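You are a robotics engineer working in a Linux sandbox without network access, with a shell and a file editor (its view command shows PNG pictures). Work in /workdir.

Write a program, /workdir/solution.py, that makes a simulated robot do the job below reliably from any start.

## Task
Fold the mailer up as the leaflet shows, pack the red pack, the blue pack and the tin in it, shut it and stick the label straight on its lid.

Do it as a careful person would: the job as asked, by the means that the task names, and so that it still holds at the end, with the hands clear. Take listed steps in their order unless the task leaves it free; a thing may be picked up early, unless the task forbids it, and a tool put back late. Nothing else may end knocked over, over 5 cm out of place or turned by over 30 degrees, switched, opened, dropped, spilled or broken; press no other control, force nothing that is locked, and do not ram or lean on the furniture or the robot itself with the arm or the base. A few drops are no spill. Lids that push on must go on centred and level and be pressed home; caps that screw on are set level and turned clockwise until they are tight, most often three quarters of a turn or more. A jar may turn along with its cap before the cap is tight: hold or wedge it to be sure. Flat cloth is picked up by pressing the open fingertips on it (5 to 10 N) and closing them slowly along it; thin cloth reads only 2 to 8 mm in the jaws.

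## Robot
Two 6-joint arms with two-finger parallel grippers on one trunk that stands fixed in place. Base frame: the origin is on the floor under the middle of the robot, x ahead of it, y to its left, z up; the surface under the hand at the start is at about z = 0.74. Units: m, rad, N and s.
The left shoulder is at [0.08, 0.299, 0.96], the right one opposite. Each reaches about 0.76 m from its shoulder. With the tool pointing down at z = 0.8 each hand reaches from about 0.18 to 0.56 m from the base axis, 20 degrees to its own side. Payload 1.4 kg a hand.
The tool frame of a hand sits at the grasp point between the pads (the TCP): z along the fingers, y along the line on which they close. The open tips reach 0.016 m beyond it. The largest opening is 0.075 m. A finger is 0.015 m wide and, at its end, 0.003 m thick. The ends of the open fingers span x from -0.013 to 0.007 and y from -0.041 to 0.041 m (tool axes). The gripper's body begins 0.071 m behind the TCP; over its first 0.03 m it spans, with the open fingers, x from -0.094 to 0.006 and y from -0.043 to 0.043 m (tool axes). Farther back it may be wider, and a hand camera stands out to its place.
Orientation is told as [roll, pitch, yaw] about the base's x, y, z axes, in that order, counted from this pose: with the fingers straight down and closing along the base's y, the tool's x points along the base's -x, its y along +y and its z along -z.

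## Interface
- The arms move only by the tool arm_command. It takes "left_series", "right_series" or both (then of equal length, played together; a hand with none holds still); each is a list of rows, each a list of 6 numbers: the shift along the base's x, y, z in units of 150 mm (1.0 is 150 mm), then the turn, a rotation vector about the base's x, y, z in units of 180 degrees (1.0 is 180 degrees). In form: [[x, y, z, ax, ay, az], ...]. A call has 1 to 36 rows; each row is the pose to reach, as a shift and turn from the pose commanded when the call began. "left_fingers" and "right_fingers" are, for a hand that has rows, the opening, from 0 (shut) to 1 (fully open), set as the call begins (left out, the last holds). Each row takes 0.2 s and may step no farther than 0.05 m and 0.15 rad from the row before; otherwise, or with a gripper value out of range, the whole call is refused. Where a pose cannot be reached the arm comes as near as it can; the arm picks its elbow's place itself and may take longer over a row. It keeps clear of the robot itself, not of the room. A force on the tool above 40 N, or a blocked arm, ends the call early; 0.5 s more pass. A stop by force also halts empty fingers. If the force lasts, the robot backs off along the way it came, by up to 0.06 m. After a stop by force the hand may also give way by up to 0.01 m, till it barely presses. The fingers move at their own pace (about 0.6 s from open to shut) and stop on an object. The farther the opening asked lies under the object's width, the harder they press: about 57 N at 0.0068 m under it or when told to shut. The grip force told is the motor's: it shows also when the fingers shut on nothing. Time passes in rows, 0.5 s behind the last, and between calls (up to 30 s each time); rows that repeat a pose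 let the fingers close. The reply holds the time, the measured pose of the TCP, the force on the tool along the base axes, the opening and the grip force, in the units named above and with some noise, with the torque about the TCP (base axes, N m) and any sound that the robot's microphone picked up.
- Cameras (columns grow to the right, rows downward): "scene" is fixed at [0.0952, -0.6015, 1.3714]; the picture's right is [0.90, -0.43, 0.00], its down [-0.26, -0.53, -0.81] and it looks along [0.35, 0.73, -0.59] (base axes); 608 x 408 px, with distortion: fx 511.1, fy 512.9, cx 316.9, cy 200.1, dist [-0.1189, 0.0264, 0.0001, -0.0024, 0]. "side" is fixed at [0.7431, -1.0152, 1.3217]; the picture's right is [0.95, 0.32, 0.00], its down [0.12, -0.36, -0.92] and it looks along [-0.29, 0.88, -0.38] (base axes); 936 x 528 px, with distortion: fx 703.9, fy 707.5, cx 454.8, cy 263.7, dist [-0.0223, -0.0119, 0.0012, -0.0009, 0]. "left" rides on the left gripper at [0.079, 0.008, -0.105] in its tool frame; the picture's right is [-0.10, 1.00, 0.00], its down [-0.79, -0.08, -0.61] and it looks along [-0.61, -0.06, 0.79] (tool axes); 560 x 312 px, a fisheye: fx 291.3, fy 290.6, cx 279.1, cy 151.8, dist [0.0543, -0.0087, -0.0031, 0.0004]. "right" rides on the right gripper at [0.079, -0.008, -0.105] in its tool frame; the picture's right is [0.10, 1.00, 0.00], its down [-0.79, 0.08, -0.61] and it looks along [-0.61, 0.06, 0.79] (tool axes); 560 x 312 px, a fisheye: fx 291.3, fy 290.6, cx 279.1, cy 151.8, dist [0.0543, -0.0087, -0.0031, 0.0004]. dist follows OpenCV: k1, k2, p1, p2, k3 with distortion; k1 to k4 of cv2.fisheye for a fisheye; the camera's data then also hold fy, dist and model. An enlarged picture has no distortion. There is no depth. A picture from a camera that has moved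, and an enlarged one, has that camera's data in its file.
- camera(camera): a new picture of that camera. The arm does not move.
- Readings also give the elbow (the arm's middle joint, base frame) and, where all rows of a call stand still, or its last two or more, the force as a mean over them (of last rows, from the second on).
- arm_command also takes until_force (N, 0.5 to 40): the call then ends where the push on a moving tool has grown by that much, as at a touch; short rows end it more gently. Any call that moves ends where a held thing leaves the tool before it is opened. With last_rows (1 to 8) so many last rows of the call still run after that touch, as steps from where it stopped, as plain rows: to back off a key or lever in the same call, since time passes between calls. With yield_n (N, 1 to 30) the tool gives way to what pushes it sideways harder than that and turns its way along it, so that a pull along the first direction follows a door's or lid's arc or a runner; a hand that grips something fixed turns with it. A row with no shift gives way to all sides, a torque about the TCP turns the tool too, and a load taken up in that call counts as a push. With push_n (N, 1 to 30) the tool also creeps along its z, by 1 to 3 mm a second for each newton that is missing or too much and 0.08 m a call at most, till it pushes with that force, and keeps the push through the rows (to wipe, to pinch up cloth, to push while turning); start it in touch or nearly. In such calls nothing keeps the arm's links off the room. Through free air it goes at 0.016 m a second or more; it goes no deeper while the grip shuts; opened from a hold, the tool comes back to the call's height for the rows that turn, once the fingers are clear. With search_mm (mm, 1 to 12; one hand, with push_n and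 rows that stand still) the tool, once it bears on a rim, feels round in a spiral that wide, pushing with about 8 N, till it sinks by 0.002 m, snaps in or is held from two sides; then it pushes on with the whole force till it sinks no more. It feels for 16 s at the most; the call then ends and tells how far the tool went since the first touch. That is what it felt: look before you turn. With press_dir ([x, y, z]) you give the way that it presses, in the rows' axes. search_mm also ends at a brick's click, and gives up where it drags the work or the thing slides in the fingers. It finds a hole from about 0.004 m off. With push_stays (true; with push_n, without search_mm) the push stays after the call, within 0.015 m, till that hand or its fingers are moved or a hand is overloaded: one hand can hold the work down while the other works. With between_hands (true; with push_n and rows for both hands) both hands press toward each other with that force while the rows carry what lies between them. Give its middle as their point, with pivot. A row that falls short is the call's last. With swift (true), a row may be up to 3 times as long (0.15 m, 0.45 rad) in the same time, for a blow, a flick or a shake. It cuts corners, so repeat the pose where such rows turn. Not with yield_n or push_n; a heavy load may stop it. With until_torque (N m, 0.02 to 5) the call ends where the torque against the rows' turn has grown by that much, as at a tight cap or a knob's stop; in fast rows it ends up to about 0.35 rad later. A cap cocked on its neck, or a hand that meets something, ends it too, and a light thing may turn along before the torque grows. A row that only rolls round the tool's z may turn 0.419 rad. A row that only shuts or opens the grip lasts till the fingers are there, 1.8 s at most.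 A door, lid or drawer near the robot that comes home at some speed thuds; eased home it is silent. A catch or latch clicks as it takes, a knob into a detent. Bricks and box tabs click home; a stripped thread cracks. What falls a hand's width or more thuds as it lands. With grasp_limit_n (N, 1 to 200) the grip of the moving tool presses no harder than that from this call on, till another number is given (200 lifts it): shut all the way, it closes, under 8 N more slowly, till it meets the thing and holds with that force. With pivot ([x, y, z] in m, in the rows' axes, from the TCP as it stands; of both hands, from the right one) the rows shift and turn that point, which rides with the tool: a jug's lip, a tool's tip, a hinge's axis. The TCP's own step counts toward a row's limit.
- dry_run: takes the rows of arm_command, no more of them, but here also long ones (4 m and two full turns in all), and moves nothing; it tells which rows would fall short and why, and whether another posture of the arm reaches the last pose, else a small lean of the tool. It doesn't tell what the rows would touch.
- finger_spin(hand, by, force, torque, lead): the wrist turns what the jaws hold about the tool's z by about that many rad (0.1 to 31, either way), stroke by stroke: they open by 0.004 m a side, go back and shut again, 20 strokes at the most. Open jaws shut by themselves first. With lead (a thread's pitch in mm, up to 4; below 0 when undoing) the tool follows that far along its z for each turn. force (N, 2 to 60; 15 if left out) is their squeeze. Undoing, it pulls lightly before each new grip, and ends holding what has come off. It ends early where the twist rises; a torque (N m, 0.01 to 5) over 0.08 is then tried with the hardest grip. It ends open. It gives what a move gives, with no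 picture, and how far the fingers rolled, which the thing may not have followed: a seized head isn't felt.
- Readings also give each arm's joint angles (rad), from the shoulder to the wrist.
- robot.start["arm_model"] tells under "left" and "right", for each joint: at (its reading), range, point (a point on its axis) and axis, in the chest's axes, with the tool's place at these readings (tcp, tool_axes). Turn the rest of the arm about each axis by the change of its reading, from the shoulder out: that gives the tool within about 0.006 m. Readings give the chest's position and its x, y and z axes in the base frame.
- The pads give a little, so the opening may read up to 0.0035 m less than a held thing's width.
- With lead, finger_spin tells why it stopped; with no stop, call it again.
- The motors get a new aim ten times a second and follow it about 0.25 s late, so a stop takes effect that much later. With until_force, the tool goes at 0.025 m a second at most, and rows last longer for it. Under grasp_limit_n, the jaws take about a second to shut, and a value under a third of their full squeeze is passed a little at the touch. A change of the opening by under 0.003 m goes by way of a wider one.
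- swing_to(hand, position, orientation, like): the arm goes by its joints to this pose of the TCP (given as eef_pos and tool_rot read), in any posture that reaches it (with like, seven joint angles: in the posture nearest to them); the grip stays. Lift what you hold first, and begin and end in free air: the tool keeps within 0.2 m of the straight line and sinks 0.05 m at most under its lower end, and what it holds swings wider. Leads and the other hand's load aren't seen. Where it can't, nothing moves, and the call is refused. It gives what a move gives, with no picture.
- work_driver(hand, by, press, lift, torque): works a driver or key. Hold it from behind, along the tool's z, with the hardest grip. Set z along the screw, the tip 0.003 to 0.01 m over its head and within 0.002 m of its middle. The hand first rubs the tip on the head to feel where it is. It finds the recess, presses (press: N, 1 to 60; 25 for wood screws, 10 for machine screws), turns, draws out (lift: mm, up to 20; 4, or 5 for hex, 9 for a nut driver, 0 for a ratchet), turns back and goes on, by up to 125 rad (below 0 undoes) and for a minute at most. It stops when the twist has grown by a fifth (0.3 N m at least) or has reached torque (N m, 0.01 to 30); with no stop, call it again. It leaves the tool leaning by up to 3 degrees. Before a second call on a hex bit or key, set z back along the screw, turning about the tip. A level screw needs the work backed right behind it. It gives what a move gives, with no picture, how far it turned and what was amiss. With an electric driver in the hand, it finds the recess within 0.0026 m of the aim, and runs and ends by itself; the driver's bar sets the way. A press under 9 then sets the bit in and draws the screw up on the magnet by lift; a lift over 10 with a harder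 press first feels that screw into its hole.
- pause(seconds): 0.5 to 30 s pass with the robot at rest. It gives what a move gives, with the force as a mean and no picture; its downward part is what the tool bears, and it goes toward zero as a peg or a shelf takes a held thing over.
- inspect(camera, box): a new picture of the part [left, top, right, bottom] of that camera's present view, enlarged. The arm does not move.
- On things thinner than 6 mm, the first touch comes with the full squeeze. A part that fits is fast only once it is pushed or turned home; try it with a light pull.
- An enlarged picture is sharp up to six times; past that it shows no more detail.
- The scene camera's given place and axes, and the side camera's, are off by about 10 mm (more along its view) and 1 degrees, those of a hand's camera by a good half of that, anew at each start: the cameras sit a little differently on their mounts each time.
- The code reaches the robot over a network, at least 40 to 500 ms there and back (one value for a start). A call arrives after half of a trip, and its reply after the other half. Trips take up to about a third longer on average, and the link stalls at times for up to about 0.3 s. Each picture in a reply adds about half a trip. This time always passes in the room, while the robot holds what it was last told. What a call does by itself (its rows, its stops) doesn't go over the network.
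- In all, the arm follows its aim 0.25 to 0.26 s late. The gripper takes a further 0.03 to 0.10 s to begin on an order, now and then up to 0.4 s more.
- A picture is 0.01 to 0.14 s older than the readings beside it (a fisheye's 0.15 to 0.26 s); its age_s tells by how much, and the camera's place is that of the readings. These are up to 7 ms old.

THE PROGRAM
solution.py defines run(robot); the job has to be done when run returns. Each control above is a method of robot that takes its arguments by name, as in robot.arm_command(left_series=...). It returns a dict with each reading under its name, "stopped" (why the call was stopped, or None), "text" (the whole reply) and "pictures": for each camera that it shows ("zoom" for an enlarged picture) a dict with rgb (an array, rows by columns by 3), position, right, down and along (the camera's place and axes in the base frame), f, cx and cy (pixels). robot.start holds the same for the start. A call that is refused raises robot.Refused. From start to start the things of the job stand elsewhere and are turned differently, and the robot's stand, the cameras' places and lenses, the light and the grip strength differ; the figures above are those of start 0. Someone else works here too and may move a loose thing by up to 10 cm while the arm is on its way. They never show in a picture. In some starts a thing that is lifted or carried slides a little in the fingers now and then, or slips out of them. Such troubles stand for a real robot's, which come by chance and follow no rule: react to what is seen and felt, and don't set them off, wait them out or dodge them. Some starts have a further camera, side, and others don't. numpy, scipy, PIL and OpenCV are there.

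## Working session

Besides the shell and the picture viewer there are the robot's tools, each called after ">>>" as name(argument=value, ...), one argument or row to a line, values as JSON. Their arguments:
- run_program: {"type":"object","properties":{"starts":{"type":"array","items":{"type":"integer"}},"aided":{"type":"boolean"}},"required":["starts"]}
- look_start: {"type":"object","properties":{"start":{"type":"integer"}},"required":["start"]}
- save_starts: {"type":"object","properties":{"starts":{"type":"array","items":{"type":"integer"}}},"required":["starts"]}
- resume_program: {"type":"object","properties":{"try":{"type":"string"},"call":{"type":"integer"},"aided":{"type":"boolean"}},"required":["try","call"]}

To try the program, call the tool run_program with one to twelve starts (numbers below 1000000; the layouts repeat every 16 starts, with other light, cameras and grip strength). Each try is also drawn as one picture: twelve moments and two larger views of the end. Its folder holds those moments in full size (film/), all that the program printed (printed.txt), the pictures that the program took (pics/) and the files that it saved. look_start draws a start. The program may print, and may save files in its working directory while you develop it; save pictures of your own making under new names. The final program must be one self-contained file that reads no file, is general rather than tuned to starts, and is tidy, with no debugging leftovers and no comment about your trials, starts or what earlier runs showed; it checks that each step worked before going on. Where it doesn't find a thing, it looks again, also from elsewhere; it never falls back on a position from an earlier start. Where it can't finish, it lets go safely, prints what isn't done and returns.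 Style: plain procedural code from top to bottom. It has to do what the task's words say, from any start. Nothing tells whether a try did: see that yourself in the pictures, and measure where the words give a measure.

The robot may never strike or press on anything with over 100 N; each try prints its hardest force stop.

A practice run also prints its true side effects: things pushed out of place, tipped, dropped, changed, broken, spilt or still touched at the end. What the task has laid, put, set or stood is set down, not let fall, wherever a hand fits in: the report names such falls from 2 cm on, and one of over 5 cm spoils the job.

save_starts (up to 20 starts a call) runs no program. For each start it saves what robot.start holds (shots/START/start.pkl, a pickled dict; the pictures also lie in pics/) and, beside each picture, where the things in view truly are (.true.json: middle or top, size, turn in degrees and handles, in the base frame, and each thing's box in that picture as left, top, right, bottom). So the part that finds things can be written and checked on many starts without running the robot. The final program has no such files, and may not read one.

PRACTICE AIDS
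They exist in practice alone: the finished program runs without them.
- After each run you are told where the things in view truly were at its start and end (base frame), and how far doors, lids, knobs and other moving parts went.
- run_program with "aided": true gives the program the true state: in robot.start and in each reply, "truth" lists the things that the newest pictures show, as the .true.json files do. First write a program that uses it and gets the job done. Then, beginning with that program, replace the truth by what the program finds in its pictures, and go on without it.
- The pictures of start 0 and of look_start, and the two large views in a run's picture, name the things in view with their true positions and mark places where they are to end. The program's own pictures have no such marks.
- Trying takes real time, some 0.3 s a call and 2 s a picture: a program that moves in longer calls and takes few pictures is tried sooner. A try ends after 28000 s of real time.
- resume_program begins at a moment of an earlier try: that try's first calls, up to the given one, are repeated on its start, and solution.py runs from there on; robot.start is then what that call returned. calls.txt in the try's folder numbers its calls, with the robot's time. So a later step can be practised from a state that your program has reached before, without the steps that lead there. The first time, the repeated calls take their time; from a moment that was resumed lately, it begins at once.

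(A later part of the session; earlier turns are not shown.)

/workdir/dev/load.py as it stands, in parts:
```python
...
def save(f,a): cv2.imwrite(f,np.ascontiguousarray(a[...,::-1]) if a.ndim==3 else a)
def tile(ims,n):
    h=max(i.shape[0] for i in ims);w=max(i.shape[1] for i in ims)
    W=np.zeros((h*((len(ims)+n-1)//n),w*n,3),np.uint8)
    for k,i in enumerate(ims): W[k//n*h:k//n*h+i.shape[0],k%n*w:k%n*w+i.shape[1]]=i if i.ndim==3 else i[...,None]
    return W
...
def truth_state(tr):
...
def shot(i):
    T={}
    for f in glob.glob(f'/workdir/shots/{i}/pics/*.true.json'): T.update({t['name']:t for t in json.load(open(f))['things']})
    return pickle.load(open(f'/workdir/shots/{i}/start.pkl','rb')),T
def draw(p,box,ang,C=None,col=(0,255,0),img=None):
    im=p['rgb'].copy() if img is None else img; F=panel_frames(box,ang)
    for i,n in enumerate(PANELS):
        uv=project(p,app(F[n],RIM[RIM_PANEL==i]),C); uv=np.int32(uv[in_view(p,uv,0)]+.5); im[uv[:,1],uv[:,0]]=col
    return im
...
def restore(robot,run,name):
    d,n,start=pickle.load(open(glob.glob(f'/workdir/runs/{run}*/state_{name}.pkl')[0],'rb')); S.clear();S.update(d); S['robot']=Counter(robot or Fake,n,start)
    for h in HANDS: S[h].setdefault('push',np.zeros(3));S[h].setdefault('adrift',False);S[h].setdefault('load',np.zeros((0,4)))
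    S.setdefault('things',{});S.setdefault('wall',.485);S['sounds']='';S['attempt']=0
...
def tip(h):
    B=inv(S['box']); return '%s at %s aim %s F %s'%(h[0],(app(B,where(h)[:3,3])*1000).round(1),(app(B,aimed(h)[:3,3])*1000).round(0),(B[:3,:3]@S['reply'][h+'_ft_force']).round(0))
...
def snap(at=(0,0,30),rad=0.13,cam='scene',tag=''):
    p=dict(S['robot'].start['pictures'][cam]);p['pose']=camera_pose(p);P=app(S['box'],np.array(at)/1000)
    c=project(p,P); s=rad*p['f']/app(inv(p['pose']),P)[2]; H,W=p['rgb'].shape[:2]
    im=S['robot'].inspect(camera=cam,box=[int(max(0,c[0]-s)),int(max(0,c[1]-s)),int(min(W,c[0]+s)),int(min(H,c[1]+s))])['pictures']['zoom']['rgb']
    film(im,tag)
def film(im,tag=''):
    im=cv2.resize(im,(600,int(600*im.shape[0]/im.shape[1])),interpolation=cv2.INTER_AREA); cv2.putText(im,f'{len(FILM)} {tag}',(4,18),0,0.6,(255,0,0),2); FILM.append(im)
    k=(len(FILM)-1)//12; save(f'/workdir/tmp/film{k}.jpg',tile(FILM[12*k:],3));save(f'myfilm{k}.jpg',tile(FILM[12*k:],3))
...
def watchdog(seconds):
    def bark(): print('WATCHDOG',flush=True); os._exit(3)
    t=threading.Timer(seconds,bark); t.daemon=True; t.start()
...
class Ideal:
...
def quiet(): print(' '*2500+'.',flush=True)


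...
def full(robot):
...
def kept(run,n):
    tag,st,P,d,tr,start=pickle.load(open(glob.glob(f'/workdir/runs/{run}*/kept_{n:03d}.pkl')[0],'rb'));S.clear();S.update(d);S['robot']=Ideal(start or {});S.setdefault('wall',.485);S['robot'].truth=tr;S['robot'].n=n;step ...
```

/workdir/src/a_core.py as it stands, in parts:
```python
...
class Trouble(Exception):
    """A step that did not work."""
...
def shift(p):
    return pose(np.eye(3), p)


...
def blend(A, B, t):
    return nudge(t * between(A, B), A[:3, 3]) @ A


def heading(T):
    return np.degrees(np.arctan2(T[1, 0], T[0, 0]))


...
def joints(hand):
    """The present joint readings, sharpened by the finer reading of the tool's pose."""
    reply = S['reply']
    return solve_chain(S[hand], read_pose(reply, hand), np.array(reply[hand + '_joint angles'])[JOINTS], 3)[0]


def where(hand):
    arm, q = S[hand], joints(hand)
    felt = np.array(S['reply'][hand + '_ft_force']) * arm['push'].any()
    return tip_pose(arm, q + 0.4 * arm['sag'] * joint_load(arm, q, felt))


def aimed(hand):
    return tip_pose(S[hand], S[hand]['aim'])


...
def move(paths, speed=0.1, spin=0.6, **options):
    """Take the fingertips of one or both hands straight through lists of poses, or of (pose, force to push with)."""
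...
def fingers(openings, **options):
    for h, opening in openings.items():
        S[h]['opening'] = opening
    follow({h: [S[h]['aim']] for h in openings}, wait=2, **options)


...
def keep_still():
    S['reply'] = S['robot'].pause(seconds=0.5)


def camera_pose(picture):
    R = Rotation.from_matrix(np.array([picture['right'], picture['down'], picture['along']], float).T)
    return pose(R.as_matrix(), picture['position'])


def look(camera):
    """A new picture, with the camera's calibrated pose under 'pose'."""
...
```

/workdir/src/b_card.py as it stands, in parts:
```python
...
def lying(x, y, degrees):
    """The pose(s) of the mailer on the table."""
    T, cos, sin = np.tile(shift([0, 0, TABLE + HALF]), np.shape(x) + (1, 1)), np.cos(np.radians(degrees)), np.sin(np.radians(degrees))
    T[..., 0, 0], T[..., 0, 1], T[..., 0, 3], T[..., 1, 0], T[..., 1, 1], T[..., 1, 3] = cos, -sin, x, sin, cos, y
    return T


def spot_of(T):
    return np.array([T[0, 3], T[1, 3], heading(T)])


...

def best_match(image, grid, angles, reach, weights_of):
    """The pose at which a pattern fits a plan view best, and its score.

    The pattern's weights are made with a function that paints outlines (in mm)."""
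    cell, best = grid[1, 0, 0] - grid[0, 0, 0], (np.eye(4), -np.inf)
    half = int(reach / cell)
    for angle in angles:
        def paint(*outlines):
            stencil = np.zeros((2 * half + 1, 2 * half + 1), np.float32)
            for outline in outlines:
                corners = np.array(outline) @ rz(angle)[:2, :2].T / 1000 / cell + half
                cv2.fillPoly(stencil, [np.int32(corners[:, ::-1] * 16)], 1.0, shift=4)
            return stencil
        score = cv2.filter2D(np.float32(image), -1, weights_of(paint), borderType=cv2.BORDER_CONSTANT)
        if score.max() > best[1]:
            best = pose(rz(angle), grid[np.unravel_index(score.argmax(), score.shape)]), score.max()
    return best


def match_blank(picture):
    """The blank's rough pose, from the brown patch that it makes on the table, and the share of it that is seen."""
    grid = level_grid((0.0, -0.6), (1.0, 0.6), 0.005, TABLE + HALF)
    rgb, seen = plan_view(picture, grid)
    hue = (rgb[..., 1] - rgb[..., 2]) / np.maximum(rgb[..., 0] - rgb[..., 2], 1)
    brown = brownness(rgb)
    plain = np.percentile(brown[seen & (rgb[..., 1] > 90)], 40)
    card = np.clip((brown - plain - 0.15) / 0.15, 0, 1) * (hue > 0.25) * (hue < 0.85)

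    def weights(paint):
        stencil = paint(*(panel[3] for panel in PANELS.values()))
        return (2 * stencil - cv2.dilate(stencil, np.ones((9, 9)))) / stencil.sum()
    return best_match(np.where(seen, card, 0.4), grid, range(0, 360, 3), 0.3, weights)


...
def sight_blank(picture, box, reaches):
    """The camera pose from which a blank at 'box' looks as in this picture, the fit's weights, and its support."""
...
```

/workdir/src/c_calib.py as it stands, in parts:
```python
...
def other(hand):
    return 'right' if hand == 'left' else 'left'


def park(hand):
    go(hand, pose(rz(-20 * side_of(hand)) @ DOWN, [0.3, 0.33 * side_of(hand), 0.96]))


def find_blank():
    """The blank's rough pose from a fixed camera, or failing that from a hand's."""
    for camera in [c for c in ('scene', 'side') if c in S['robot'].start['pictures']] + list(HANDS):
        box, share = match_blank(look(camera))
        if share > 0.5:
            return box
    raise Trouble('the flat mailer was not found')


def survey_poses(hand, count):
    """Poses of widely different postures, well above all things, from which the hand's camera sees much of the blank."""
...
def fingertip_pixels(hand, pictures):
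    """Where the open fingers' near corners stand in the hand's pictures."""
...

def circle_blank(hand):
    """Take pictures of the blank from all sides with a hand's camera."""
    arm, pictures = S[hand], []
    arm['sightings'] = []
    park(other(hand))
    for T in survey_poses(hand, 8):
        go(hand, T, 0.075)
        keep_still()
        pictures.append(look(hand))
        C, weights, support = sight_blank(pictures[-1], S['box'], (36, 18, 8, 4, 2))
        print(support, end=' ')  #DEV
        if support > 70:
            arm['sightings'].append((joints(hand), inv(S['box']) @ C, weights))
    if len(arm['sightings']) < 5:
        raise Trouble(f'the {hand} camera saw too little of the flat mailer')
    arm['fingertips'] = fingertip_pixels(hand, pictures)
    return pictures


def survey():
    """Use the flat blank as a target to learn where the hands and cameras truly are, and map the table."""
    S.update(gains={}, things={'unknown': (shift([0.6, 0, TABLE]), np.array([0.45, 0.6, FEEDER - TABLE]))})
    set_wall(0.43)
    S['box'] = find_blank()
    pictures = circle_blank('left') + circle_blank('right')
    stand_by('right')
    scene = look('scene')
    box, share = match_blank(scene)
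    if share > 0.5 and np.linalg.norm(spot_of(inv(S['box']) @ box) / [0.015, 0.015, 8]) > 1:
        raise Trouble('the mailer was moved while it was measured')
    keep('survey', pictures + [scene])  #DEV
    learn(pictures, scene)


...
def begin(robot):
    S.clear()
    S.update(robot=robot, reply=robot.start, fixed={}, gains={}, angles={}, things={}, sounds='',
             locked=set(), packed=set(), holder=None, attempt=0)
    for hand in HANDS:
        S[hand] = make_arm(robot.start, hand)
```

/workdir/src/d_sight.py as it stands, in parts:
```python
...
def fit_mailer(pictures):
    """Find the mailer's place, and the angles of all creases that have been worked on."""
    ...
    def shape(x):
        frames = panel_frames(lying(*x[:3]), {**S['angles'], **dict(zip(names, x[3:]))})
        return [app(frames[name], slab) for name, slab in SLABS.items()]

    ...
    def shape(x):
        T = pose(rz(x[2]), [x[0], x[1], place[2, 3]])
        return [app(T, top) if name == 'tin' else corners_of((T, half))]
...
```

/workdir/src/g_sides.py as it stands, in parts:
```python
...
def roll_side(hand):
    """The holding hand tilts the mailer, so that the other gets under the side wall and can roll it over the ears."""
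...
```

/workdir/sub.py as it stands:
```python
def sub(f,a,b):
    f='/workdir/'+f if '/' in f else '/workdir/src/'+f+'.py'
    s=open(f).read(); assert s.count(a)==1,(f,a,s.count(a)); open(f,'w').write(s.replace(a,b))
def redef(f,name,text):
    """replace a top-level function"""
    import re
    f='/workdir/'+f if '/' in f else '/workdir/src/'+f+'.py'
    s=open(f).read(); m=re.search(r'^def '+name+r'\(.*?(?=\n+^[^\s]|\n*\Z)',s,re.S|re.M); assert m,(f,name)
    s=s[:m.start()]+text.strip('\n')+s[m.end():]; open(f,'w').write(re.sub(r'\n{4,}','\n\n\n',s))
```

```bash
cd /workdir && cat > tmp/s17.py <<'E'
exec(open('/workdir/dev/load.py').read())
def pic(f,cam):
    p=json.load(open(f+'.json'));p['rgb']=cv2.imread(f+'.png')[...,::-1].copy();p['camera']=cam;p['pose']=camera_pose(p);p['unhidden']=np.ones(p['rgb'].shape[:2],np.float32);return p
st,T=shot(1);begin(Ideal(st));M=truth_state(T.values())[0]
d='runs/076_start17/pics/'
sc=pic(d+'001_scene','scene');del sc['unhidden'];sc['joints']={h:joints(h) for h in HANDS};sc['widths']={h:.075 for h in HANDS}
box,sh=match_blank(sc);print(spot_of(box)*[1000,1000,1],sh,spot_of(M)*[1000,1000,1])
ims=[draw(sc,box,{})]
for f in sorted(glob.glob(d+'*left.png'))[1:9]:
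    p=pic(f[:-4],'left');C,w,s=sight_blank(p,box,(36,18,8,4,2));print(s,end=' ')
    ims.append(draw(p,box,{},C,(255,0,0),draw(p,box,{})))
save('tmp/a.jpg',tile(ims,3))
E
python3 tmp/s17.py
```

```text
[270. -25. -15.] 0.6502317 [291. -79. -17.]
39 53 64 185 169 30 24 20 
```

View /workdir/tmp/a.jpg

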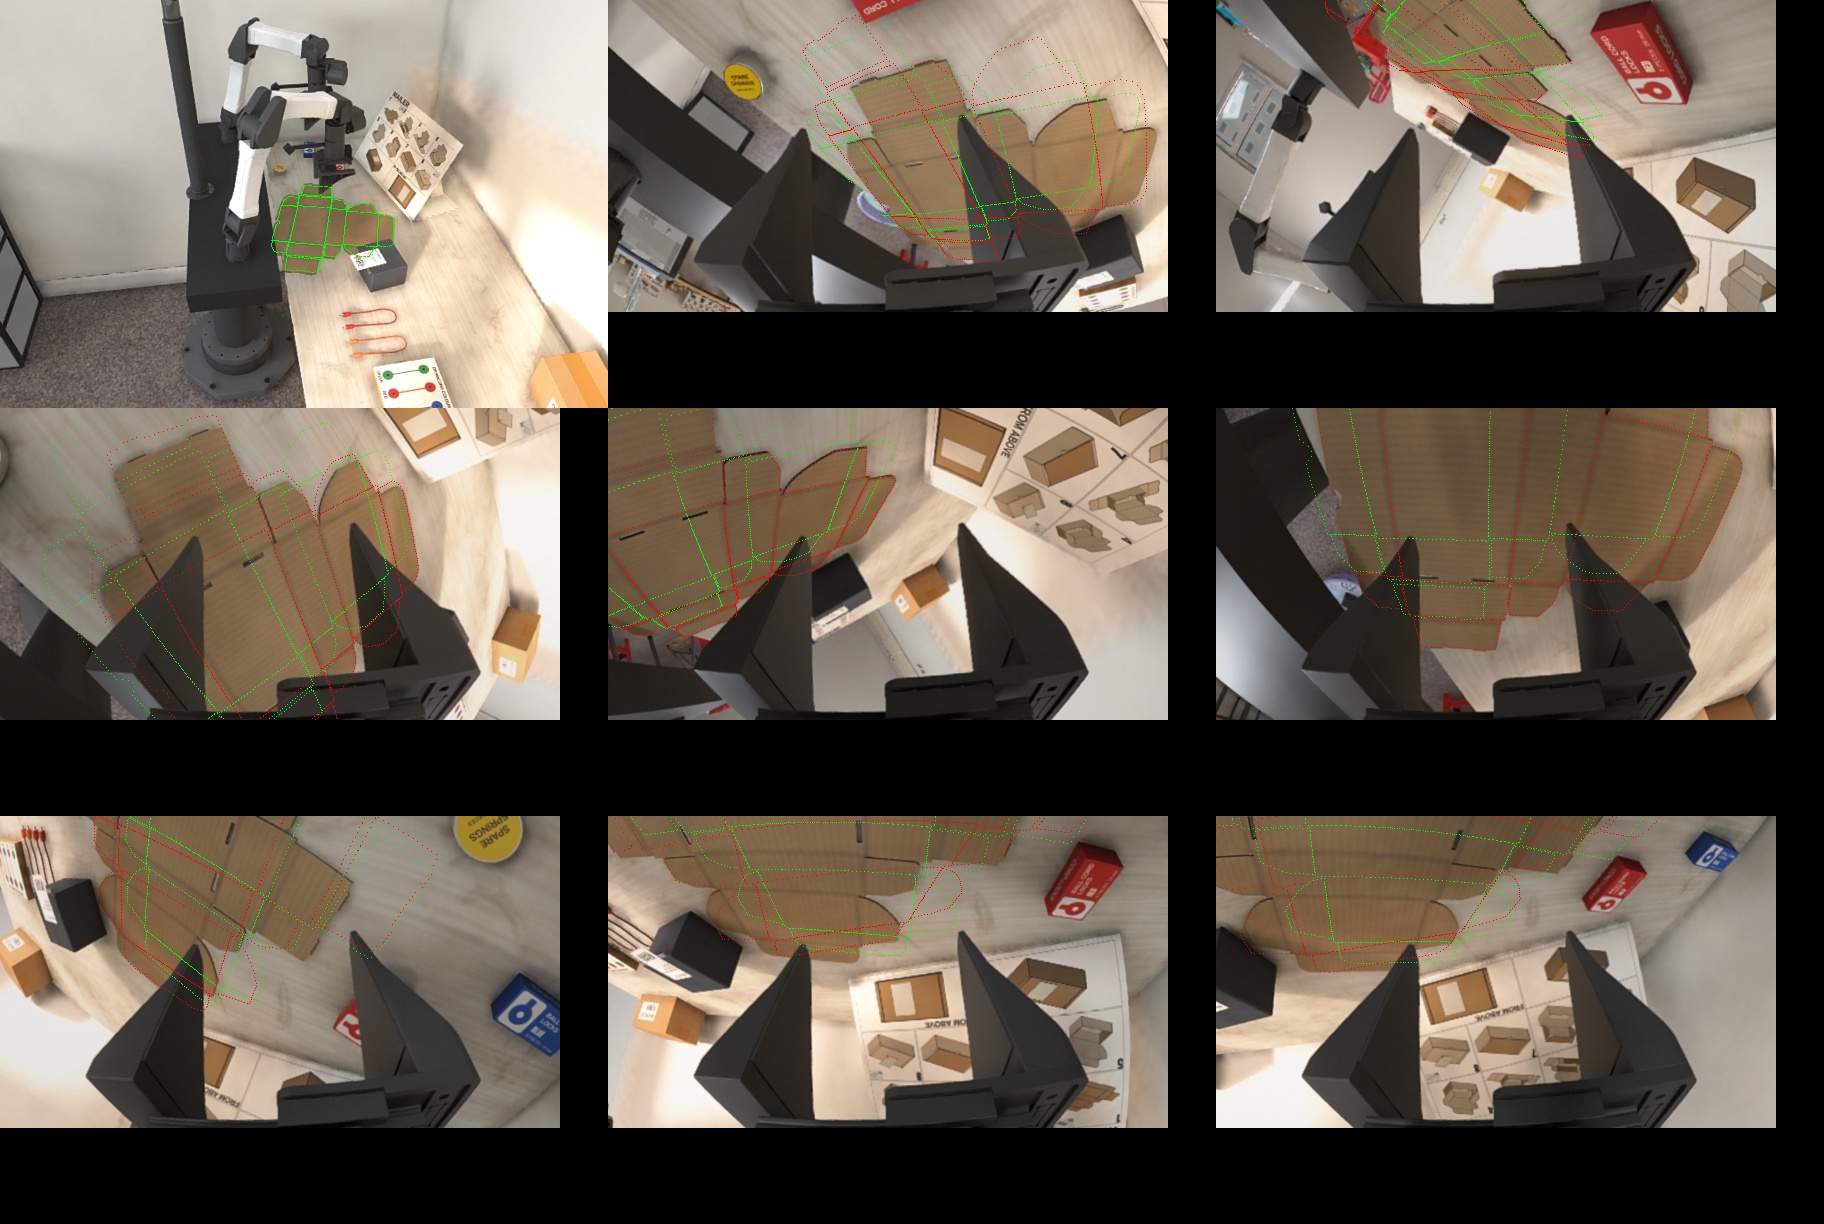

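```bash
cd /workdir && cat > tmp/e1.py <<'E'
from sub import *
sub('b_card','''def best_match(image, grid, angles, reach, weights_of):''','''def best_match(image, grid, angles, reach, weights_of, allowed=True):''')
sub('b_card','''        if score.max() > best[1]:''','''        score = np.where(allowed, score, -np.inf)
        if score.max() > best[1]:''')
sub('b_card','''def match_blank(picture):''','''def match_blank(picture, near=None):''')
sub('b_card','''    plain = np.percentile(brown[seen & (rgb[..., 1] > 90)], 40)''','''    plain = np.percentile(np.append(brown[seen & (rgb[..., 1] > 90)], 0), 40 if near is None else 25)''')
sub('b_card','''    return best_match(np.where(seen, card, 0.4), grid, range(0, 360, 3), 0.3, weights)''','''    if near is None:
        return best_match(np.where(seen, card, 0.4), grid, range(0, 360, 3), 0.3, weights)
    return best_match(np.where(seen, card, 0.4), grid, heading(near) + np.arange(-9, 10, 3), 0.3, weights,
                      np.linalg.norm(grid - near[:3, 3], axis=2) < 0.11)''')
redef('c_calib','circle_blank','''def circle_blank(hand):
    """Take pictures of the blank from all sides with a hand's camera."""
    arm, pictures, spots = S[hand], [], []
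    arm['sightings'] = []
    park(other(hand))
    for T in survey_poses(hand, 8):
        go(hand, T, 0.075)
        keep_still()
        picture = look(hand)
        fits = [(*sight_blank(picture, box, (30, 16, 8, 4, 2)), box) for box in (S['box'], match_blank(picture, S['box'])[0])]
        C, weights, support, box = max(fits, key=lambda fit: fit[2])
        print([fit[2] for fit in fits], end=' ')  #DEV
        pictures.append(picture)
        if support > 80:
            arm['sightings'].append((joints(hand), inv(box) @ C, weights))
            spots.append(picture['pose'] @ inv(C) @ box)
            S['box'] = lying(*spot_of(blend(S['box'], spots[-1], 1 / (len(spots) + 0.5))))
    if len(arm['sightings']) < 5:
        raise Trouble(f'the {hand} camera saw too little of the flat mailer')
    arm['fingertips'] = fingertip_pixels(hand, pictures)
    return pictures
''')
sub('c_calib','''    arm, pictures, spots = S[hand], [], []''','''    arm, pictures = S[hand], []''')
sub('c_calib','''            spots.append(picture['pose'] @ inv(C) @ box)
            S['box'] = lying(*spot_of(blend(S['box'], spots[-1], 1 / (len(spots) + 0.5))))''','''            S['box'] = lying(*spot_of(blend(S['box'], picture['pose'] @ inv(C) @ box, 1 / (len(arm['sightings']) + 0.5))))''')
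sub('c_calib','''    S['box'] = find_blank()
''','''    before = match_blank(look('scene'))
    S['box'] = before[0] if before[1] > 0.5 else find_blank()
''')
sub('c_calib','''    if share > 0.5 and np.linalg.norm(spot_of(inv(S['box']) @ box) / [0.015, 0.015, 8]) > 1:
        raise Trouble('the mailer was moved while it was measured')
''','''    if min(share, before[1]) > 0.5 and np.linalg.norm(spot_of(inv(before[0]) @ box) / [0.015, 0.015, 8]) > 1:
        raise Trouble('the mailer was moved while it was measured')
    if share > 0.5:
        scene['pose'] = S['box'] @ inv(box) @ scene['pose']
''')
sub('c_calib','''    """The blank's rough pose from a fixed camera, or failing that from a hand's."""
    for camera in [c for c in ('scene', 'side') if c in S['robot'].start['pictures']] + list(HANDS):''','''    """The blank's rough pose from any other camera, where the scene camera does not show it."""
    for camera in [c for c in ('side', *HANDS) if c in S['robot'].start['pictures']]:''')
E
python3 tmp/e1.py 2>&1 || PYTHONPATH=. python3 tmp/e1.py
cat > tmp/s17.py <<'E'
exec(open('/workdir/dev/load.py').read())
def pic(f,cam):
    p=json.load(open(f+'.json'));p['rgb']=cv2.imread(f+'.png')[...,::-1].copy();p['camera']=cam;p['pose']=camera_pose(p);p['unhidden']=np.float32(p['rgb'].max(2)>75);p['unhidden'][260:]=0;return p
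for lay,d in((1,'runs/076_start17/pics/'),(4,'runs/076_start20/pics/')):
  st,T=shot(lay);begin(Ideal(st));M=truth_state(T.values())[0]
  box=shift([-.02,.055,0])@M
  for f in sorted(glob.glob(d+'*left.png'))[1:9]+sorted(glob.glob(d+'*right.png'))[1:9]:
    t=time.time();p=pic(f[:-4],'left');b,sh=match_blank(p,box);t=time.time()-t
    print([sight_blank(p,x,(30,16,8,4,2))[2] for x in(box,b)],(spot_of(inv(M)@b)*[1000,1000,1]).round(),'%.2f %.2fs'%(sh,t))
E
python3 tmp/s17.py; sed -n 208,228p runs/076_start20/calls.txt | cut -c1-100; ls runs/076_start20/*.pkl | xargs -n1 basename | tr '\n' ' '
```

```text
[51, 269] [-9. -9. -0.] 0.72 0.08s
[66, 171] [ 14. -33.  -0.] 0.77 0.08s
[60, 183] [-12.   1.  -0.] 0.63 0.08s
[183, 186] [ -3. -12.  -0.] 0.63 0.05s
[168, 168] [-11. -20.   3.] 0.62 0.07s
[28, 191] [ 21. -21.   3.] 0.64 0.08s
[209, 205] [  4. -16.  -0.] 0.67 0.08s
[23, 171] [-4. -7. -0.] 0.63 0.07s
[211, 210] [-26.  20.  -6.] 0.66 0.05s
[120, 120] [-12.  16.  -3.] 0.59 0.06s
[164, 165] [ -9. -11.   0.] 0.71 0.06s
[190, 190] [-10.  23.  -6.] 0.63 0.05s
[184, 184] [-15.  32.  -6.] 0.56 0.05s
[119, 159] [-35.  27.  -9.] 0.67 0.07s
[59, 159] [-19.  29.  -9.] 0.67 0.06s
[263, 262] [-21.  23.  -9.] 0.72 0.06s
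[217, 218] [ -9. -11.  -3.] 0.66 0.06s
[88, 226] [  4. -15.   0.] 0.75 0.05s
[57, 175] [ -2. -13.   0.] 0.73 0.05s
[258, 257] [-12.   5.   0.] 0.76 0.07s
[38, 193] [  5. -26.   0.] 0.65 0.08s
[249, 247] [ -4. -19.   0.] 0.76 0.07s
[122, 202] [-11. -17.   3.] 0.65 0.07s
[227, 226] [-18. -15.   3.] 0.69 0.07s
208 441.0 s arm_command
209 444.4 s arm_command
210 446.2 s arm_command
211 446.5 s camera
212 447.0 s camera
213 451.8 s arm_command
214 453.4 s arm_command
215 454.9 s arm_command
216 456.5 s arm_command
217 458.9 s arm_command
218 461.2 s arm_command
219 462.6 s arm_command
220 464.1 s arm_command
221 466.1 s arm_command
222 467.7 s arm_command
223 469.6 s arm_command
224 471.7 s arm_command
225 473.6 s arm_command
226 475.8 s arm_command
227 477.6 s arm_command
228 479.2 s arm_command
kept_053.pkl kept_058.pkl kept_072.pkl kept_086.pkl kept_100.pkl kept_143.pkl kept_181.pkl kept_190.pkl kept_203.pkl kept_212.pkl kept_248.pkl kept_253.pkl kept_262.pkl kept_268.pkl kept_301.pkl kept_308.pkl kept_321.pkl state_back_off.pkl state_earsR.pkl state_find_wares.pkl state_raise_wall_back.pkl state_raise_wall_front.pkl state_survey.pkl 
```

```bash
cd /workdir && cat src/e_tools.py; grep -n "def observe" -A28 src/*.py | cut -d- -f3- | head -40
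```

```text
# ---------------------------------------------------------------- getting about

def at(hand, u, v, w, yaw=0, back=0, out=0):
    """A fingertip pose in the mailer's frame (mm, degrees), mirrored for the right hand.

    With all angles zero the fingers point down and close along v, with the camera toward -u.
    After the yaw the wrist leans toward the lid by 'back' and to the hand's own side by 'out'."""
    s = side_of(hand)
    return S['box'] @ pose(rx(-s * out) @ ry(back) @ rz(s * yaw) @ DOWN, np.array([u, s * v, w]) / 1000)


def way(hand, u, v, w):
    """A vector of the mailer's frame, mirrored for the right hand, in base axes."""
    return S['box'][:3, :3] @ [u, side_of(hand) * v, w]


def raised(T, height):
    return shift([0, 0, height]) @ T


def tipped(T, degrees):
    """The pose with the wrist leaning toward the camera's side."""
    return T @ pose(ry(-degrees), [0, 0, 0])


def touching(T, *directions):
    """Draw the pose back until the shut fingers' corners, not their middle, reach its place."""
    for d in directions:
        T = shift(-np.abs(d @ T[:3, :2]) @ [0.0055, 0.0025] * np.asarray(d)) @ T
    return T


def carried(panel, angles, pinned):
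    """The motion of whatever clings to a panel, from the flat blank to these angles, while another is pinned."""
    frames = panel_frames(S['box'], angles)
    return S['box'] @ inv(frames[pinned]) @ frames[panel] @ inv(S['box'])


def least_clearance(hand, q):
    return np.min(list(clearances(hand, q, S[hand]['opening'], S['angles']).values()), 0)


def joint_track(postures, step):
    lengths = np.r_[0, np.cumsum(np.abs(np.diff(postures, axis=0) * [1.5, 1.5, 1.2, 1, 1, 0.7]).max(1) + 1e-9)]
    marks = lengths[-1] * (1 - np.cos(np.linspace(0.6, np.pi - 0.3, 3 + int(lengths[-1] / step)))) / 2
    marks = (marks - marks[0]) / (marks[-1] - marks[0]) * lengths[-1]
    return np.array([np.interp(marks, lengths, column) for column in np.transpose(postures)]).T


def routes(hand, ends):
    """Ways between two postures: the direct one, ever wider ones, and last those that come close by the robot."""
    yield ends
    rng, poses, mirror = np.random.default_rng(0), tip_pose(S[hand], ends), np.array([1, side_of(hand), 1])
    detours = [[shift(spread * offset * mirror) @ poses for offset in (UP, *rng.uniform([-1, -0.3, 0.2], [0.4, 1, 1.2], (5, 3)))]
               for spread in (0.04, 0.08, 0.12, 0.17)]
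    detours.append([[pose(T[:3, :3], spot * mirror) for T in poses] for spot in product((0.4, 0.31), (0.32, 0.22), (0.85, 0.92))])
    for pairs in detours:
        stops, room = solve(hand, pairs, ends)
        for pair, fine in zip(stops, room > 0):
            yield from ([ends[0], *pair[use], ends[1]] for use in ([0], [1], [0, 1]) if fine[use].all())


def free_route(hand, ends):
    """The best way between two postures, and how far it falls short of the room that is wanted."""
    arm, rng = S[hand], np.random.default_rng(S['attempt'])
    end_gaps, end_places = least_clearance(hand, ends) - 0.002, tip_pose(arm, ends)[:, :3, 3]

    def rated(route):
        track = joint_track(route, 0.07)
        away = np.linalg.norm(tip_pose(arm, track)[:, None, :3, 3] - end_places, axis=2)
        lack = np.maximum(np.minimum(0.02, (end_gaps + 0.12 * away).min(1)) - least_clearance(hand, track), 0)
        return np.linalg.norm(lack, 4), lack.max(), route
    best = (np.inf, np.inf, ends)
    for route in routes(hand, ends):
        best = min(best, rated(route), key=lambda entry: entry[0])
        if not best[0]:
            break
    for _ in range(250):
        if best[1] < 0.003:
            break
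        stops = np.array(best[2][1:-1] if len(best[2]) > 2 else [ends.mean(0)])
        stops = np.clip(stops + rng.normal(0, 0.08, stops.shape), arm['range'][:, 0] + 0.03, arm['range'][:, 1] - 0.03)
        best = min(best, rated([ends[0], *stops, ends[1]]), key=lambda entry: entry[0])
    return best[2], best[1]


def go(hand, T, opening=None):
    """Take a hand through free air to a pose."""
    arm = S[hand]
    if arm['adrift']:
        anchor(hand, arm['sent'])
    arm['opening'] = arm['opening'] if opening is None else opening
    goal, room = solve(hand, T)
    if room < -0.08:
        raise Trouble(f'the {hand} hand cannot reach {T[:3, 3].round(3)}')
    route, lack = free_route(hand, np.array([arm['aim'], goal]))
    print('   go', hand, len(route), round(-lack * 1000)) if lack > 0.003 else None  #DEV
    if lack > 0.018:
        raise Trouble(f'the {hand} hand has no free way to {T[:3, 3].round(3)}')
    track = joint_track(route, 0.16)[1:]
    if pedestal_gap(hand, track, S['reply'][hand + '_width']).min() < 0:
        fingers({hand: arm['opening']})
    follow({hand: track})


def postures_on(hand, path):
    """The joint readings on a path, those that are commanded to give its forces, and the room to the joints' ends."""
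    poses, forces = zip(*map(with_force, path))
    q, room = solve(hand, poses)
    return q, q + np.array([joint_load(S[hand], *pair) for pair in zip(q, forces)]) / STIFFNESS, room


def spare_room(hand, path, opening=0):
    """The least room that an arm has on a path; from the mailer it has to be clear only in the first pose."""
    q, told, room = postures_on(hand, path)
    gaps = clearances(hand, np.array([q, told]), opening, S['angles'])
    return min(0.1 * room.min(), gaps['things'][0].min() - 0.003, gaps['body'][0, 0] + 0.002,
               gaps['pedestal'].min(), gaps['partner'].min())


def roomiest(hand, options, path_of=list, opening=0):
    """The first option whose path has room to spare, or else the one with most."""
    best = (-np.inf, None)
    for option in options:
        best = max(best, (round(spare_room(hand, path_of(option), opening), 3), option), key=lambda entry: entry[0])
        if best[0] >= 0.008:
            break
    print('   roomiest', STEP[0], hand, round(best[0] * 1000)) if best[0] < 0.002 else None  #DEV
    return best[1]


def stances(hand):
    s = side_of(hand)
    return [rx(-s * out) @ ry(back) @ rz(s * yaw) @ DOWN for out in (25, 34, 10) for back in (-12, -22, 3) for yaw in (-45, 0, 22, -90)]


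def hold(hand, spots, work, brace=0, force=18):
    """Pin the mailer to the table at one of the spots, in a stance that leaves the other hand room for its work."""
    S[other(hand)]['plan'] = np.concatenate(postures_on(other(hand), work)[:2])
    T = roomiest(hand, ([(touching(pose(R, spot), -UP), -force * UP)] for spot in spots for R in stances(hand)))[0][0]
    S[other(hand)]['plan'] = []
    go(hand, raised(T, 0.008), 0)
    move({hand: [raised(T, -0.001), (T, brace - 0.75 * force * UP)]}, speed=0.03)
    missing = np.clip(force - S['reply'][hand + '_ft_force'][2], -0.3 * force, 0.5 * force)
    move({hand: [(T, S[hand]['push'] - 0.8 * missing * UP)]})
    tell('  hold ' + tip(hand), [])  #DEV


def let_go(hand, height=0.012):
    T = aimed(hand)
    move({hand: [T, raised(T, height)]})


def against(hand, panel, angles, spot, lean, force=0, depth=0, face=-1):
    """Fingers on a panel's outer face (or its inner one) at a spot of the flat blank, and their force on it.

    The spot touches them 'depth' mm behind their ends."""
    frame, T = panel_frames(S['box'], {**S['angles'], **angles})[panel], at(hand, 0, 0, 0, *lean)
    T[:3, 3] = app(frame, [spot[0] / 1000, side_of(hand) * spot[1] / 1000, face * HALF])
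    T = touching(T, -face * frame[:3, 2]) @ shift([0, 0, depth / 1000])
    lowest = 2 * T[2, 3] - touching(T, -UP)[2, 3]
    return raised(T, max(0, TABLE - lowest)), -face * force * frame[:3, 2]


def lag(hand):
    """How far the fingertips are from where they are aimed."""
    return where(hand)[:3, 3] - aimed(hand)[:3, 3]


def steer(paths, tries=1):
    """Go through paths step by step, adding whatever force it takes to keep the fingertips on them."""
    extra = {h: np.zeros(3) for h in paths}
    for steps in zip(*paths.values()):
        for _ in range(tries):
            move({h: [(T, force + extra[h])] for h, (T, force) in zip(paths, steps)}, speed=0.06)
            extra = {h: np.clip(extra[h] - lag(h) * [120, 120, 240], -3, 3) for h in paths}
            tell('  steer ' + ''.join(map(tip, paths)), ['back', 'lid', 'tuck'])  #DEV
            if all(np.linalg.norm(lag(h)) < 0.006 for h in paths):
                break


def pry_path(T, panel, inward, push, bends):
    """A finger's way from a stance at a flat panel's edge, as it lifts the panel through a list of bends."""
    T = touching(T, inward, -UP)
    motions = [carried(panel, bend, 'floor') for bend in bends]
    return [(T, push * inward - UP)] + [(M @ T, M[:3, :3] @ (push * inward + 0.5 * UP)) for M in motions]


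def pry(hand, path):
    """Lift a panel that lies flat by the friction of a finger's side on its edge."""
    push = path[0][1] + UP
    inward = unit(push)
    on_top = shift(0.012 * inward + 2 * HALF * UP) @ path[0][0]
    go(hand, raised(on_top, 0.007), 0)
    move({hand: [raised(on_top, -0.002)]}, speed=0.02)
    error = np.clip(where(hand)[2, 3] - on_top[2, 3], -0.002, 0.003)
    path = [(raised(T, error), force) for T, force in path]
    T = path[0][0]
    outside = shift(-0.007 * inward + 0.0005 * UP) @ T
    move({hand: [raised(on_top, 0.006), raised(outside, 0.008), outside]}, speed=0.04)
    move({hand: [(T, 2.5 * inward), (T, 3 * inward - 5 * UP), (T, push - 5 * UP), path[0]]}, speed=0.02)
    tell('  engaged %.1f ' % (error * 1000) + tip(hand), [])  #DEV
    for i, step in enumerate(path[1:]):
        if lag(hand) @ unit(S[hand]['push']) > 0.018:
            break
        move({hand: [step]}, speed=0.07 if i else 0.02, spin=0.35)
    move({hand: [shift(-0.016 * unit(S[hand]['push'])) @ aimed(hand)]})


def gripping(hand, panel, angles, spot, direction, camera=1):
    """Jaws astride a panel with their ends at a spot of the flat blank and the wrist in a direction from there."""
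    wrist = way(hand, *rz(direction)[:, 0])
    beside = camera * way(hand, *rz(direction)[:, 1])
    flat = pose(np.c_[beside, np.cross(beside, wrist), -wrist], at(hand, *spot, 0)[:3, 3])
    return carried(panel, {**S['angles'], **angles}, 'floor') @ flat


def pinch(hand):
    """Shut the jaws on card."""
    fingers({hand: 0})
    print('   pinch', STEP[0], S['reply'][hand + '_width'] * 1000)  #DEV
    if S['reply'][hand + '_width'] < 0.001:
        raise Trouble(f'the {hand} hand missed the card')


def drawn_back(T, distance):
    return T @ shift([0, 0, -distance])


def brace(hand, u, v):
    """Change the sideways force of a hand that pins the mailer."""
    move({hand: [(aimed(hand), way(hand, u, v, S[hand]['push'][2]))]})
src/d_sight.py:234:def observe(hands=HANDS):
    """See where the mailer and the loose wares are now, with the scene camera and those of the free hands."""
    hands = [hand for hand in hands if hand != S['holder']]
    for hand in hands:
        stand_by(hand)
    fingers({hand: 0.075 for hand in hands})
    pictures = [look(camera) for camera in hands + ['scene']]
    keep('observe', pictures)  #DEV
    spot_wares(pictures)
    fit_mailer(pictures)
    judge()  #DEV
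    return pictures
```

```bash
cd /workdir && cat > solution.py <<'E'
LIMIT=2700
exec(open('/workdir/dev/load.py').read())
MAXT=3
def run(robot):
    if robot.start['time']>1:
        watchdog(400)
        for f in sorted(glob.glob('/workdir/src/[a-z]_*.py')): exec(compile(open(f).read(),f,'exec'),globals())
        exec(open('/workdir/tmp/exp.py').read(),globals())
        try: experiment(robot)
        except Exception: import traceback;print(traceback.format_exc())
        quiet();quiet()
    else: full(robot)
E
cp solution.py dev/both.py
cat > tmp/exp0.py <<'E'
def setup(robot):
    restore(robot,'076_start20','earsR');R=S['robot'];R.n=212
    P=kept('076_start20',212);S['robot']=R;fit_mailer(P);S['sounds']=''
def ang(tag,hand='right'):
    look('scene');a=truth_state(S['robot'].truth)[1];look('left');a.update(truth_state(S['robot'].truth)[1])
    print(tag,'w%.1f'%(S['reply'][hand+'_width']*1000),'g',S['reply'][hand+'_grip_force'],tip(hand),{k:round(v,1) for k,v in a.items() if k[-1]=='R' or k in('front','back')},S['sounds'],flush=True)
def short(tag,hand='right'):
    a=truth_state(S['robot'].truth)[1]
    print(tag,'w%.1f'%(S['reply'][hand+'_width']*1000),'g',S['reply'][hand+'_grip_force'],tip(hand),{k:round(v,1) for k,v in a.items() if k[-1]=='R' or k in('front','back')},S['sounds'],flush=True)
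E
cat > tmp/exp.py <<'E'
exec(open('/workdir/tmp/exp0.py').read())
def experiment(robot):
    setup(robot);hand='right'
    ang('start');snap((0,-80,30),.09,'scene','start')
    roll_side(hand);ang('rolled')
    S[hand]['opening']=.0088
    move({hand:[at(hand,-10,92.3,24,0,-22)]*3});ang('pinch')
    move({hand:[(at(hand,-10,92.3,14,0,-22),-3*UP)]},speed=.03);ang('stroke')
    for c in('scene','side'):
        if c in S['robot'].start['pictures']: snap((0,-90,35),.07,c,'stuck')
    film(look('left')['rgb']);film(look('right')['rgb'])
    if 'click' in S['sounds']: return
    move({hand:[(at(hand,-10,92.3,14,0,-22),-12*UP)]},speed=.03);ang('harder')
    for lim in(8,12):
        if 'click' in S['sounds']: return
        S[hand]['opening']=.014
        move({hand:[aimed(hand)]*2+[at(hand,-10,92,30,0,-22)]},speed=.05)
        fingers({hand:0},grasp_limit_n=lim);short('limit')
        move({hand:[(at(hand,-10,92.3,14,0,-22),-15*UP)]},speed=.03);ang('limit stroke')
E
```

```text
(no output)
```

>>> resume_program(
  try="076_start20",
  call=212,
  aided=true,
)

```text
start 20: the program ran to its end; ended at 490 s after 36 calls; force stops 0; side effects: mailer is still touched; mailer front is still touched; mailer right side is still touched; mailer right inner is still touched; picture: runs/077_start20/film.png
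truly, at the start (base frame, m): mailer middle [0.403, 0.15, 0.741], turned -118.0 degrees; red pack middle [0.367, 0.456, 0.751], turned -153.0 degrees; mailer inside top [0.406, 0.148, 0.743], turned -118.0 degrees; blue pack middle [0.494, 0.415, 0.751], turned 163.0 degrees; tin middle [0.589, 0.315, 0.75], turned 180.0 degrees; label middle [0.586, -0.268, 0.815], turned -81.0 degrees; mailer right front ear middle [0.273, 0.086, 0.741], turned to -0.0 degrees (shut 90.0, open 0.0); mailer right wall top middle [0.328, 0.011, 0.741], turned to 0.0 degrees (shut 90.0, open 0.0); mailer right inner wall middle [0.313, -0.017, 0.741], turned to 0.0 degrees (shut 90.0, open 0.0); mailer left front ear middle [0.384, 0.293, 0.741], turned to -0.0 degrees (shut 90.0, open 0.0); mailer right outer wall middle [0.344, 0.04, 0.741], turned to -0.0 degrees (shut 90.0, open 0.0); mailer front wall middle [0.328, 0.19, 0.741], turned to 0.0 degrees (shut 90.0, open 0.0); mailer left outer wall middle [0.462, 0.26, 0.741], turned to -0.0 degrees (shut 90.0, open 0.0); mailer right back ear middle [0.422, 0.007, 0.741], turned to 0.0 degrees (shut 90.0, open 0.0); mailer left wall top middle [0.477, 0.288, 0.741], turned to 0.0 degrees (shut 90.0, open 0.0); mailer left inner wall middle [0.492, 0.316, 0.741], turned to 0.0 degrees (shut 90.0, open 0.0)
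truly, at the end (base frame, m): mailer middle [0.377, 0.103, 0.741], turned -76.0 degrees; red pack middle [0.367, 0.456, 0.751], turned -153.0 degrees; mailer inside top [0.381, 0.104, 0.743], turned -76.0 degrees; blue pack middle [0.494, 0.415, 0.751], turned 163.0 degrees; tin middle [0.589, 0.315, 0.75], turned 180.0 degrees; label middle [0.586, -0.268, 0.815], turned -81.0 degrees; mailer right outer wall middle [0.399, 0.01, 0.771], turned to 89.8 degrees (shut 90.0, open 0.0); mailer right inner wall middle [0.398, 0.016, 0.772], turned to 100.2 degrees (shut 90.0, open 0.0); mailer right front ear middle [0.367, 0.005, 0.77], turned to 89.5 degrees (shut 90.0, open 0.0); mailer right wall top middle [0.398, 0.013, 0.8], turned to 80.2 degrees (shut 90.0, open 0.0); mailer right back ear middle [0.432, 0.021, 0.772], turned to 89.5 degrees (shut 90.0, open 0.0); mailer front wall middle [0.321, 0.09, 0.77], turned to 89.1 degrees (shut 90.0, open 0.0); mailer left front ear middle [0.293, 0.203, 0.769], turned to -2.3 degrees (shut 90.0, open 0.0); mailer left outer wall middle [0.347, 0.224, 0.742], turned to 0.8 degrees (shut 90.0, open 0.0); mailer back wall middle [0.435, 0.117, 0.77], turned to 83.5 degrees (shut 90.0, open 0.0); mailer right lid wing middle [0.461, 0.015, 0.855], turned to 5.0 degrees (shut 90.0, open 0.0)
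truly, parts that move: mailer right front ear turns from 90 (shut) to 0 (open) degrees: -0 at the start, -15 to 161.6 on the way, 89.5 at the end; mailer right wall top turns from 90 (shut) to 0 (open) degrees: 0 at the start, -0.2 to 80.2 on the way, 80.2 at the end; mailer right inner wall turns from 90 (shut) to 0 (open) degrees: 0 at the start, 0 to 110.9 on the way, 100.2 at the end; mailer left front ear turns from 90 (shut) to 0 (open) degrees: -0 at the start, -2.5 to 44 on the way, -2.3 at the end; mailer right outer wall turns from 90 (shut) to 0 (open) degrees: -0 at the start, -0.2 to 90.4 on the way, 89.8 at the end; mailer front wall turns from 90 (shut) to 0 (open) degrees: 0 at the start, 0 to 142.9 on the way, 89.1 at the end; mailer left outer wall turns from 90 (shut) to 0 (open) degrees: -0 at the start, -5.3 to 2.5 on the way, 0.8 at the end; mailer right back ear turns from 90 (shut) to 0 (open) degrees: 0 at the start, -15.8 to 132.8 on the way, 89.5 at the end
                                                                                                                                                                                                                                                                                                                                                                                                                                                                                                                                                                                                                                                                                                                                                                                                                                                                                                                                                                                                                                                                                                                                                                                                                                                                                                                                                                                                                                                        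                                                                                                                                                                                                                                                                                                                                                                                                                                                                                                                                                                                                                                                                                                                                                                                                                                                                                                                                                                                                                                                                                                                                          .
```

```bash
cd /workdir; grep -v "^ *\.$" runs/077_start20/printed.txt | sed -e "s/'//g; s/np.float64//g; s/  */ /g" | cut -c1-260
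```

```text
start w74.9 g 0.0 r at [ 2.9 -189.5 197.3] aim [ 4. -189. 199.] F [1. 0. 0.] {front: 89.5, back: 86.5, front ear R: 90.7, wing R: 5.1} 
 before wedge r at [ -8.5 -205.4 6.6] aim [ -10. -200. 8.] F [ 1. -2. 1.] box d(-15 8 -0.4) z742 tilt 0 {outer R: 9, top R: 5, inner R: 4}
 wedged r at [ -12.2 -113.3 96.6] aim [ -10. -120. 93.] F [ 1. -1. -2.] box d(-15 8 -0.4) z742 tilt 0 {outer R: 76, top R: 7, inner R: 6}
 roll r at [-12.8 -85.4 53.2] aim [-10. -93. 53.] F [-0. -1. 3.] box d(-15 8 -0.4) z741 tilt 0 {outer R: 90, top R: 66, inner R: 18, back: 79}
 roll r at [-11.9 -80.1 40.6] aim [-10. -86. 40.] F [-3. -2. 5.] box d(-16 7 -0.4) z741 tilt 0 {back: 81, outer R: 90, top R: 68, inner R: 50}
 roll r at [ -7.8 -82.1 24.4] aim [-10. -86. 19.] F [-0. 1. 2.] box d(-16 7 -0.5) z741 tilt 0 {back: 81, outer R: 88, top R: 74, inner R: 74}
rolled w34.3 g 0.4 r at [ -7.8 -82.1 24.4] aim [-10. -86. 19.] F [-0. 1. 2.] {front: 89.3, back: 81.4, front ear R: 90.6, back ear R: 89.1, outer R: 88.2, top R: 74.5, inner R: 73.6, wing R: 5.0} 
pinch w9.1 g 9.7 r at [ -8.4 -93. 24.4] aim [-10. -92. 24.] F [ 4. 2. -2.] {front: 89.2, back: 82.2, front ear R: 89.6, back ear R: 89.8, outer R: 90.0, top R: 69.1, inner R: 110.9, wing R: 5.0} 
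stroke w9.4 g 10.6 r at [ -7.7 -92.6 23.9] aim [-10. -92. 14.] F [-1. 0. 11.] {front: 89.2, back: 82.5, front ear R: 89.6, back ear R: 89.6, outer R: 90.0, top R: 69.2, inner R: 110.8, wing R: 5.0} 
harder w9.4 g 5.5 r at [ -9.2 -93.2 4.6] aim [-10. -92. 14.] F [-0. -0. 12.] {front: 89.2, back: 83.2, front ear R: 89.5, back ear R: 89.5, outer R: 89.8, top R: 75.6, inner R: 104.7, wing R: 5.0} 
limit w8.9 g 22.7 r at [ -9.5 -93.8 28.6] aim [-10. -92. 30.] F [-0. -1. -0.] {front: 89.2, back: 83.1, front ear R: 89.6, back ear R: 89.6, outer R: 90.0, top R: 74.6, inner R: 105.6, wing R: 5.0} 
limit stroke w9.4 g 25.1 r at [ -8.7 -94.8 26.4] aim [-10. -92. 14.] F [-4. -0. 24.] {front: 89.1, back: 83.1, front ear R: 89.6, back ear R: 89.6, outer R: 90.0, top R: 76.1, inner R: 104.2, wing R: 5.0} 
limit w9.1 g 15.3 r at [-10.1 -94.3 28.5] aim [-10. -92. 30.] F [-0. -1. 0.] {front: 89.2, back: 83.1, front ear R: 89.7, back ear R: 89.7, outer R: 90.1, top R: 74.9, inner R: 105.3, wing R: 5.0} 
 [call 246] {heard: click, click}
limit stroke w9.1 g 9.4 r at [-10. -95.4 4.8] aim [-10. -92. 14.] F [ 0. 0. 13.] {front: 89.1, back: 83.5, front ear R: 89.5, back ear R: 89.5, outer R: 89.8, top R: 80.2, inner R: 100.2, wing R: 5.0} click, click
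```

View /workdir/runs/077_start20/myfilm0.jpg

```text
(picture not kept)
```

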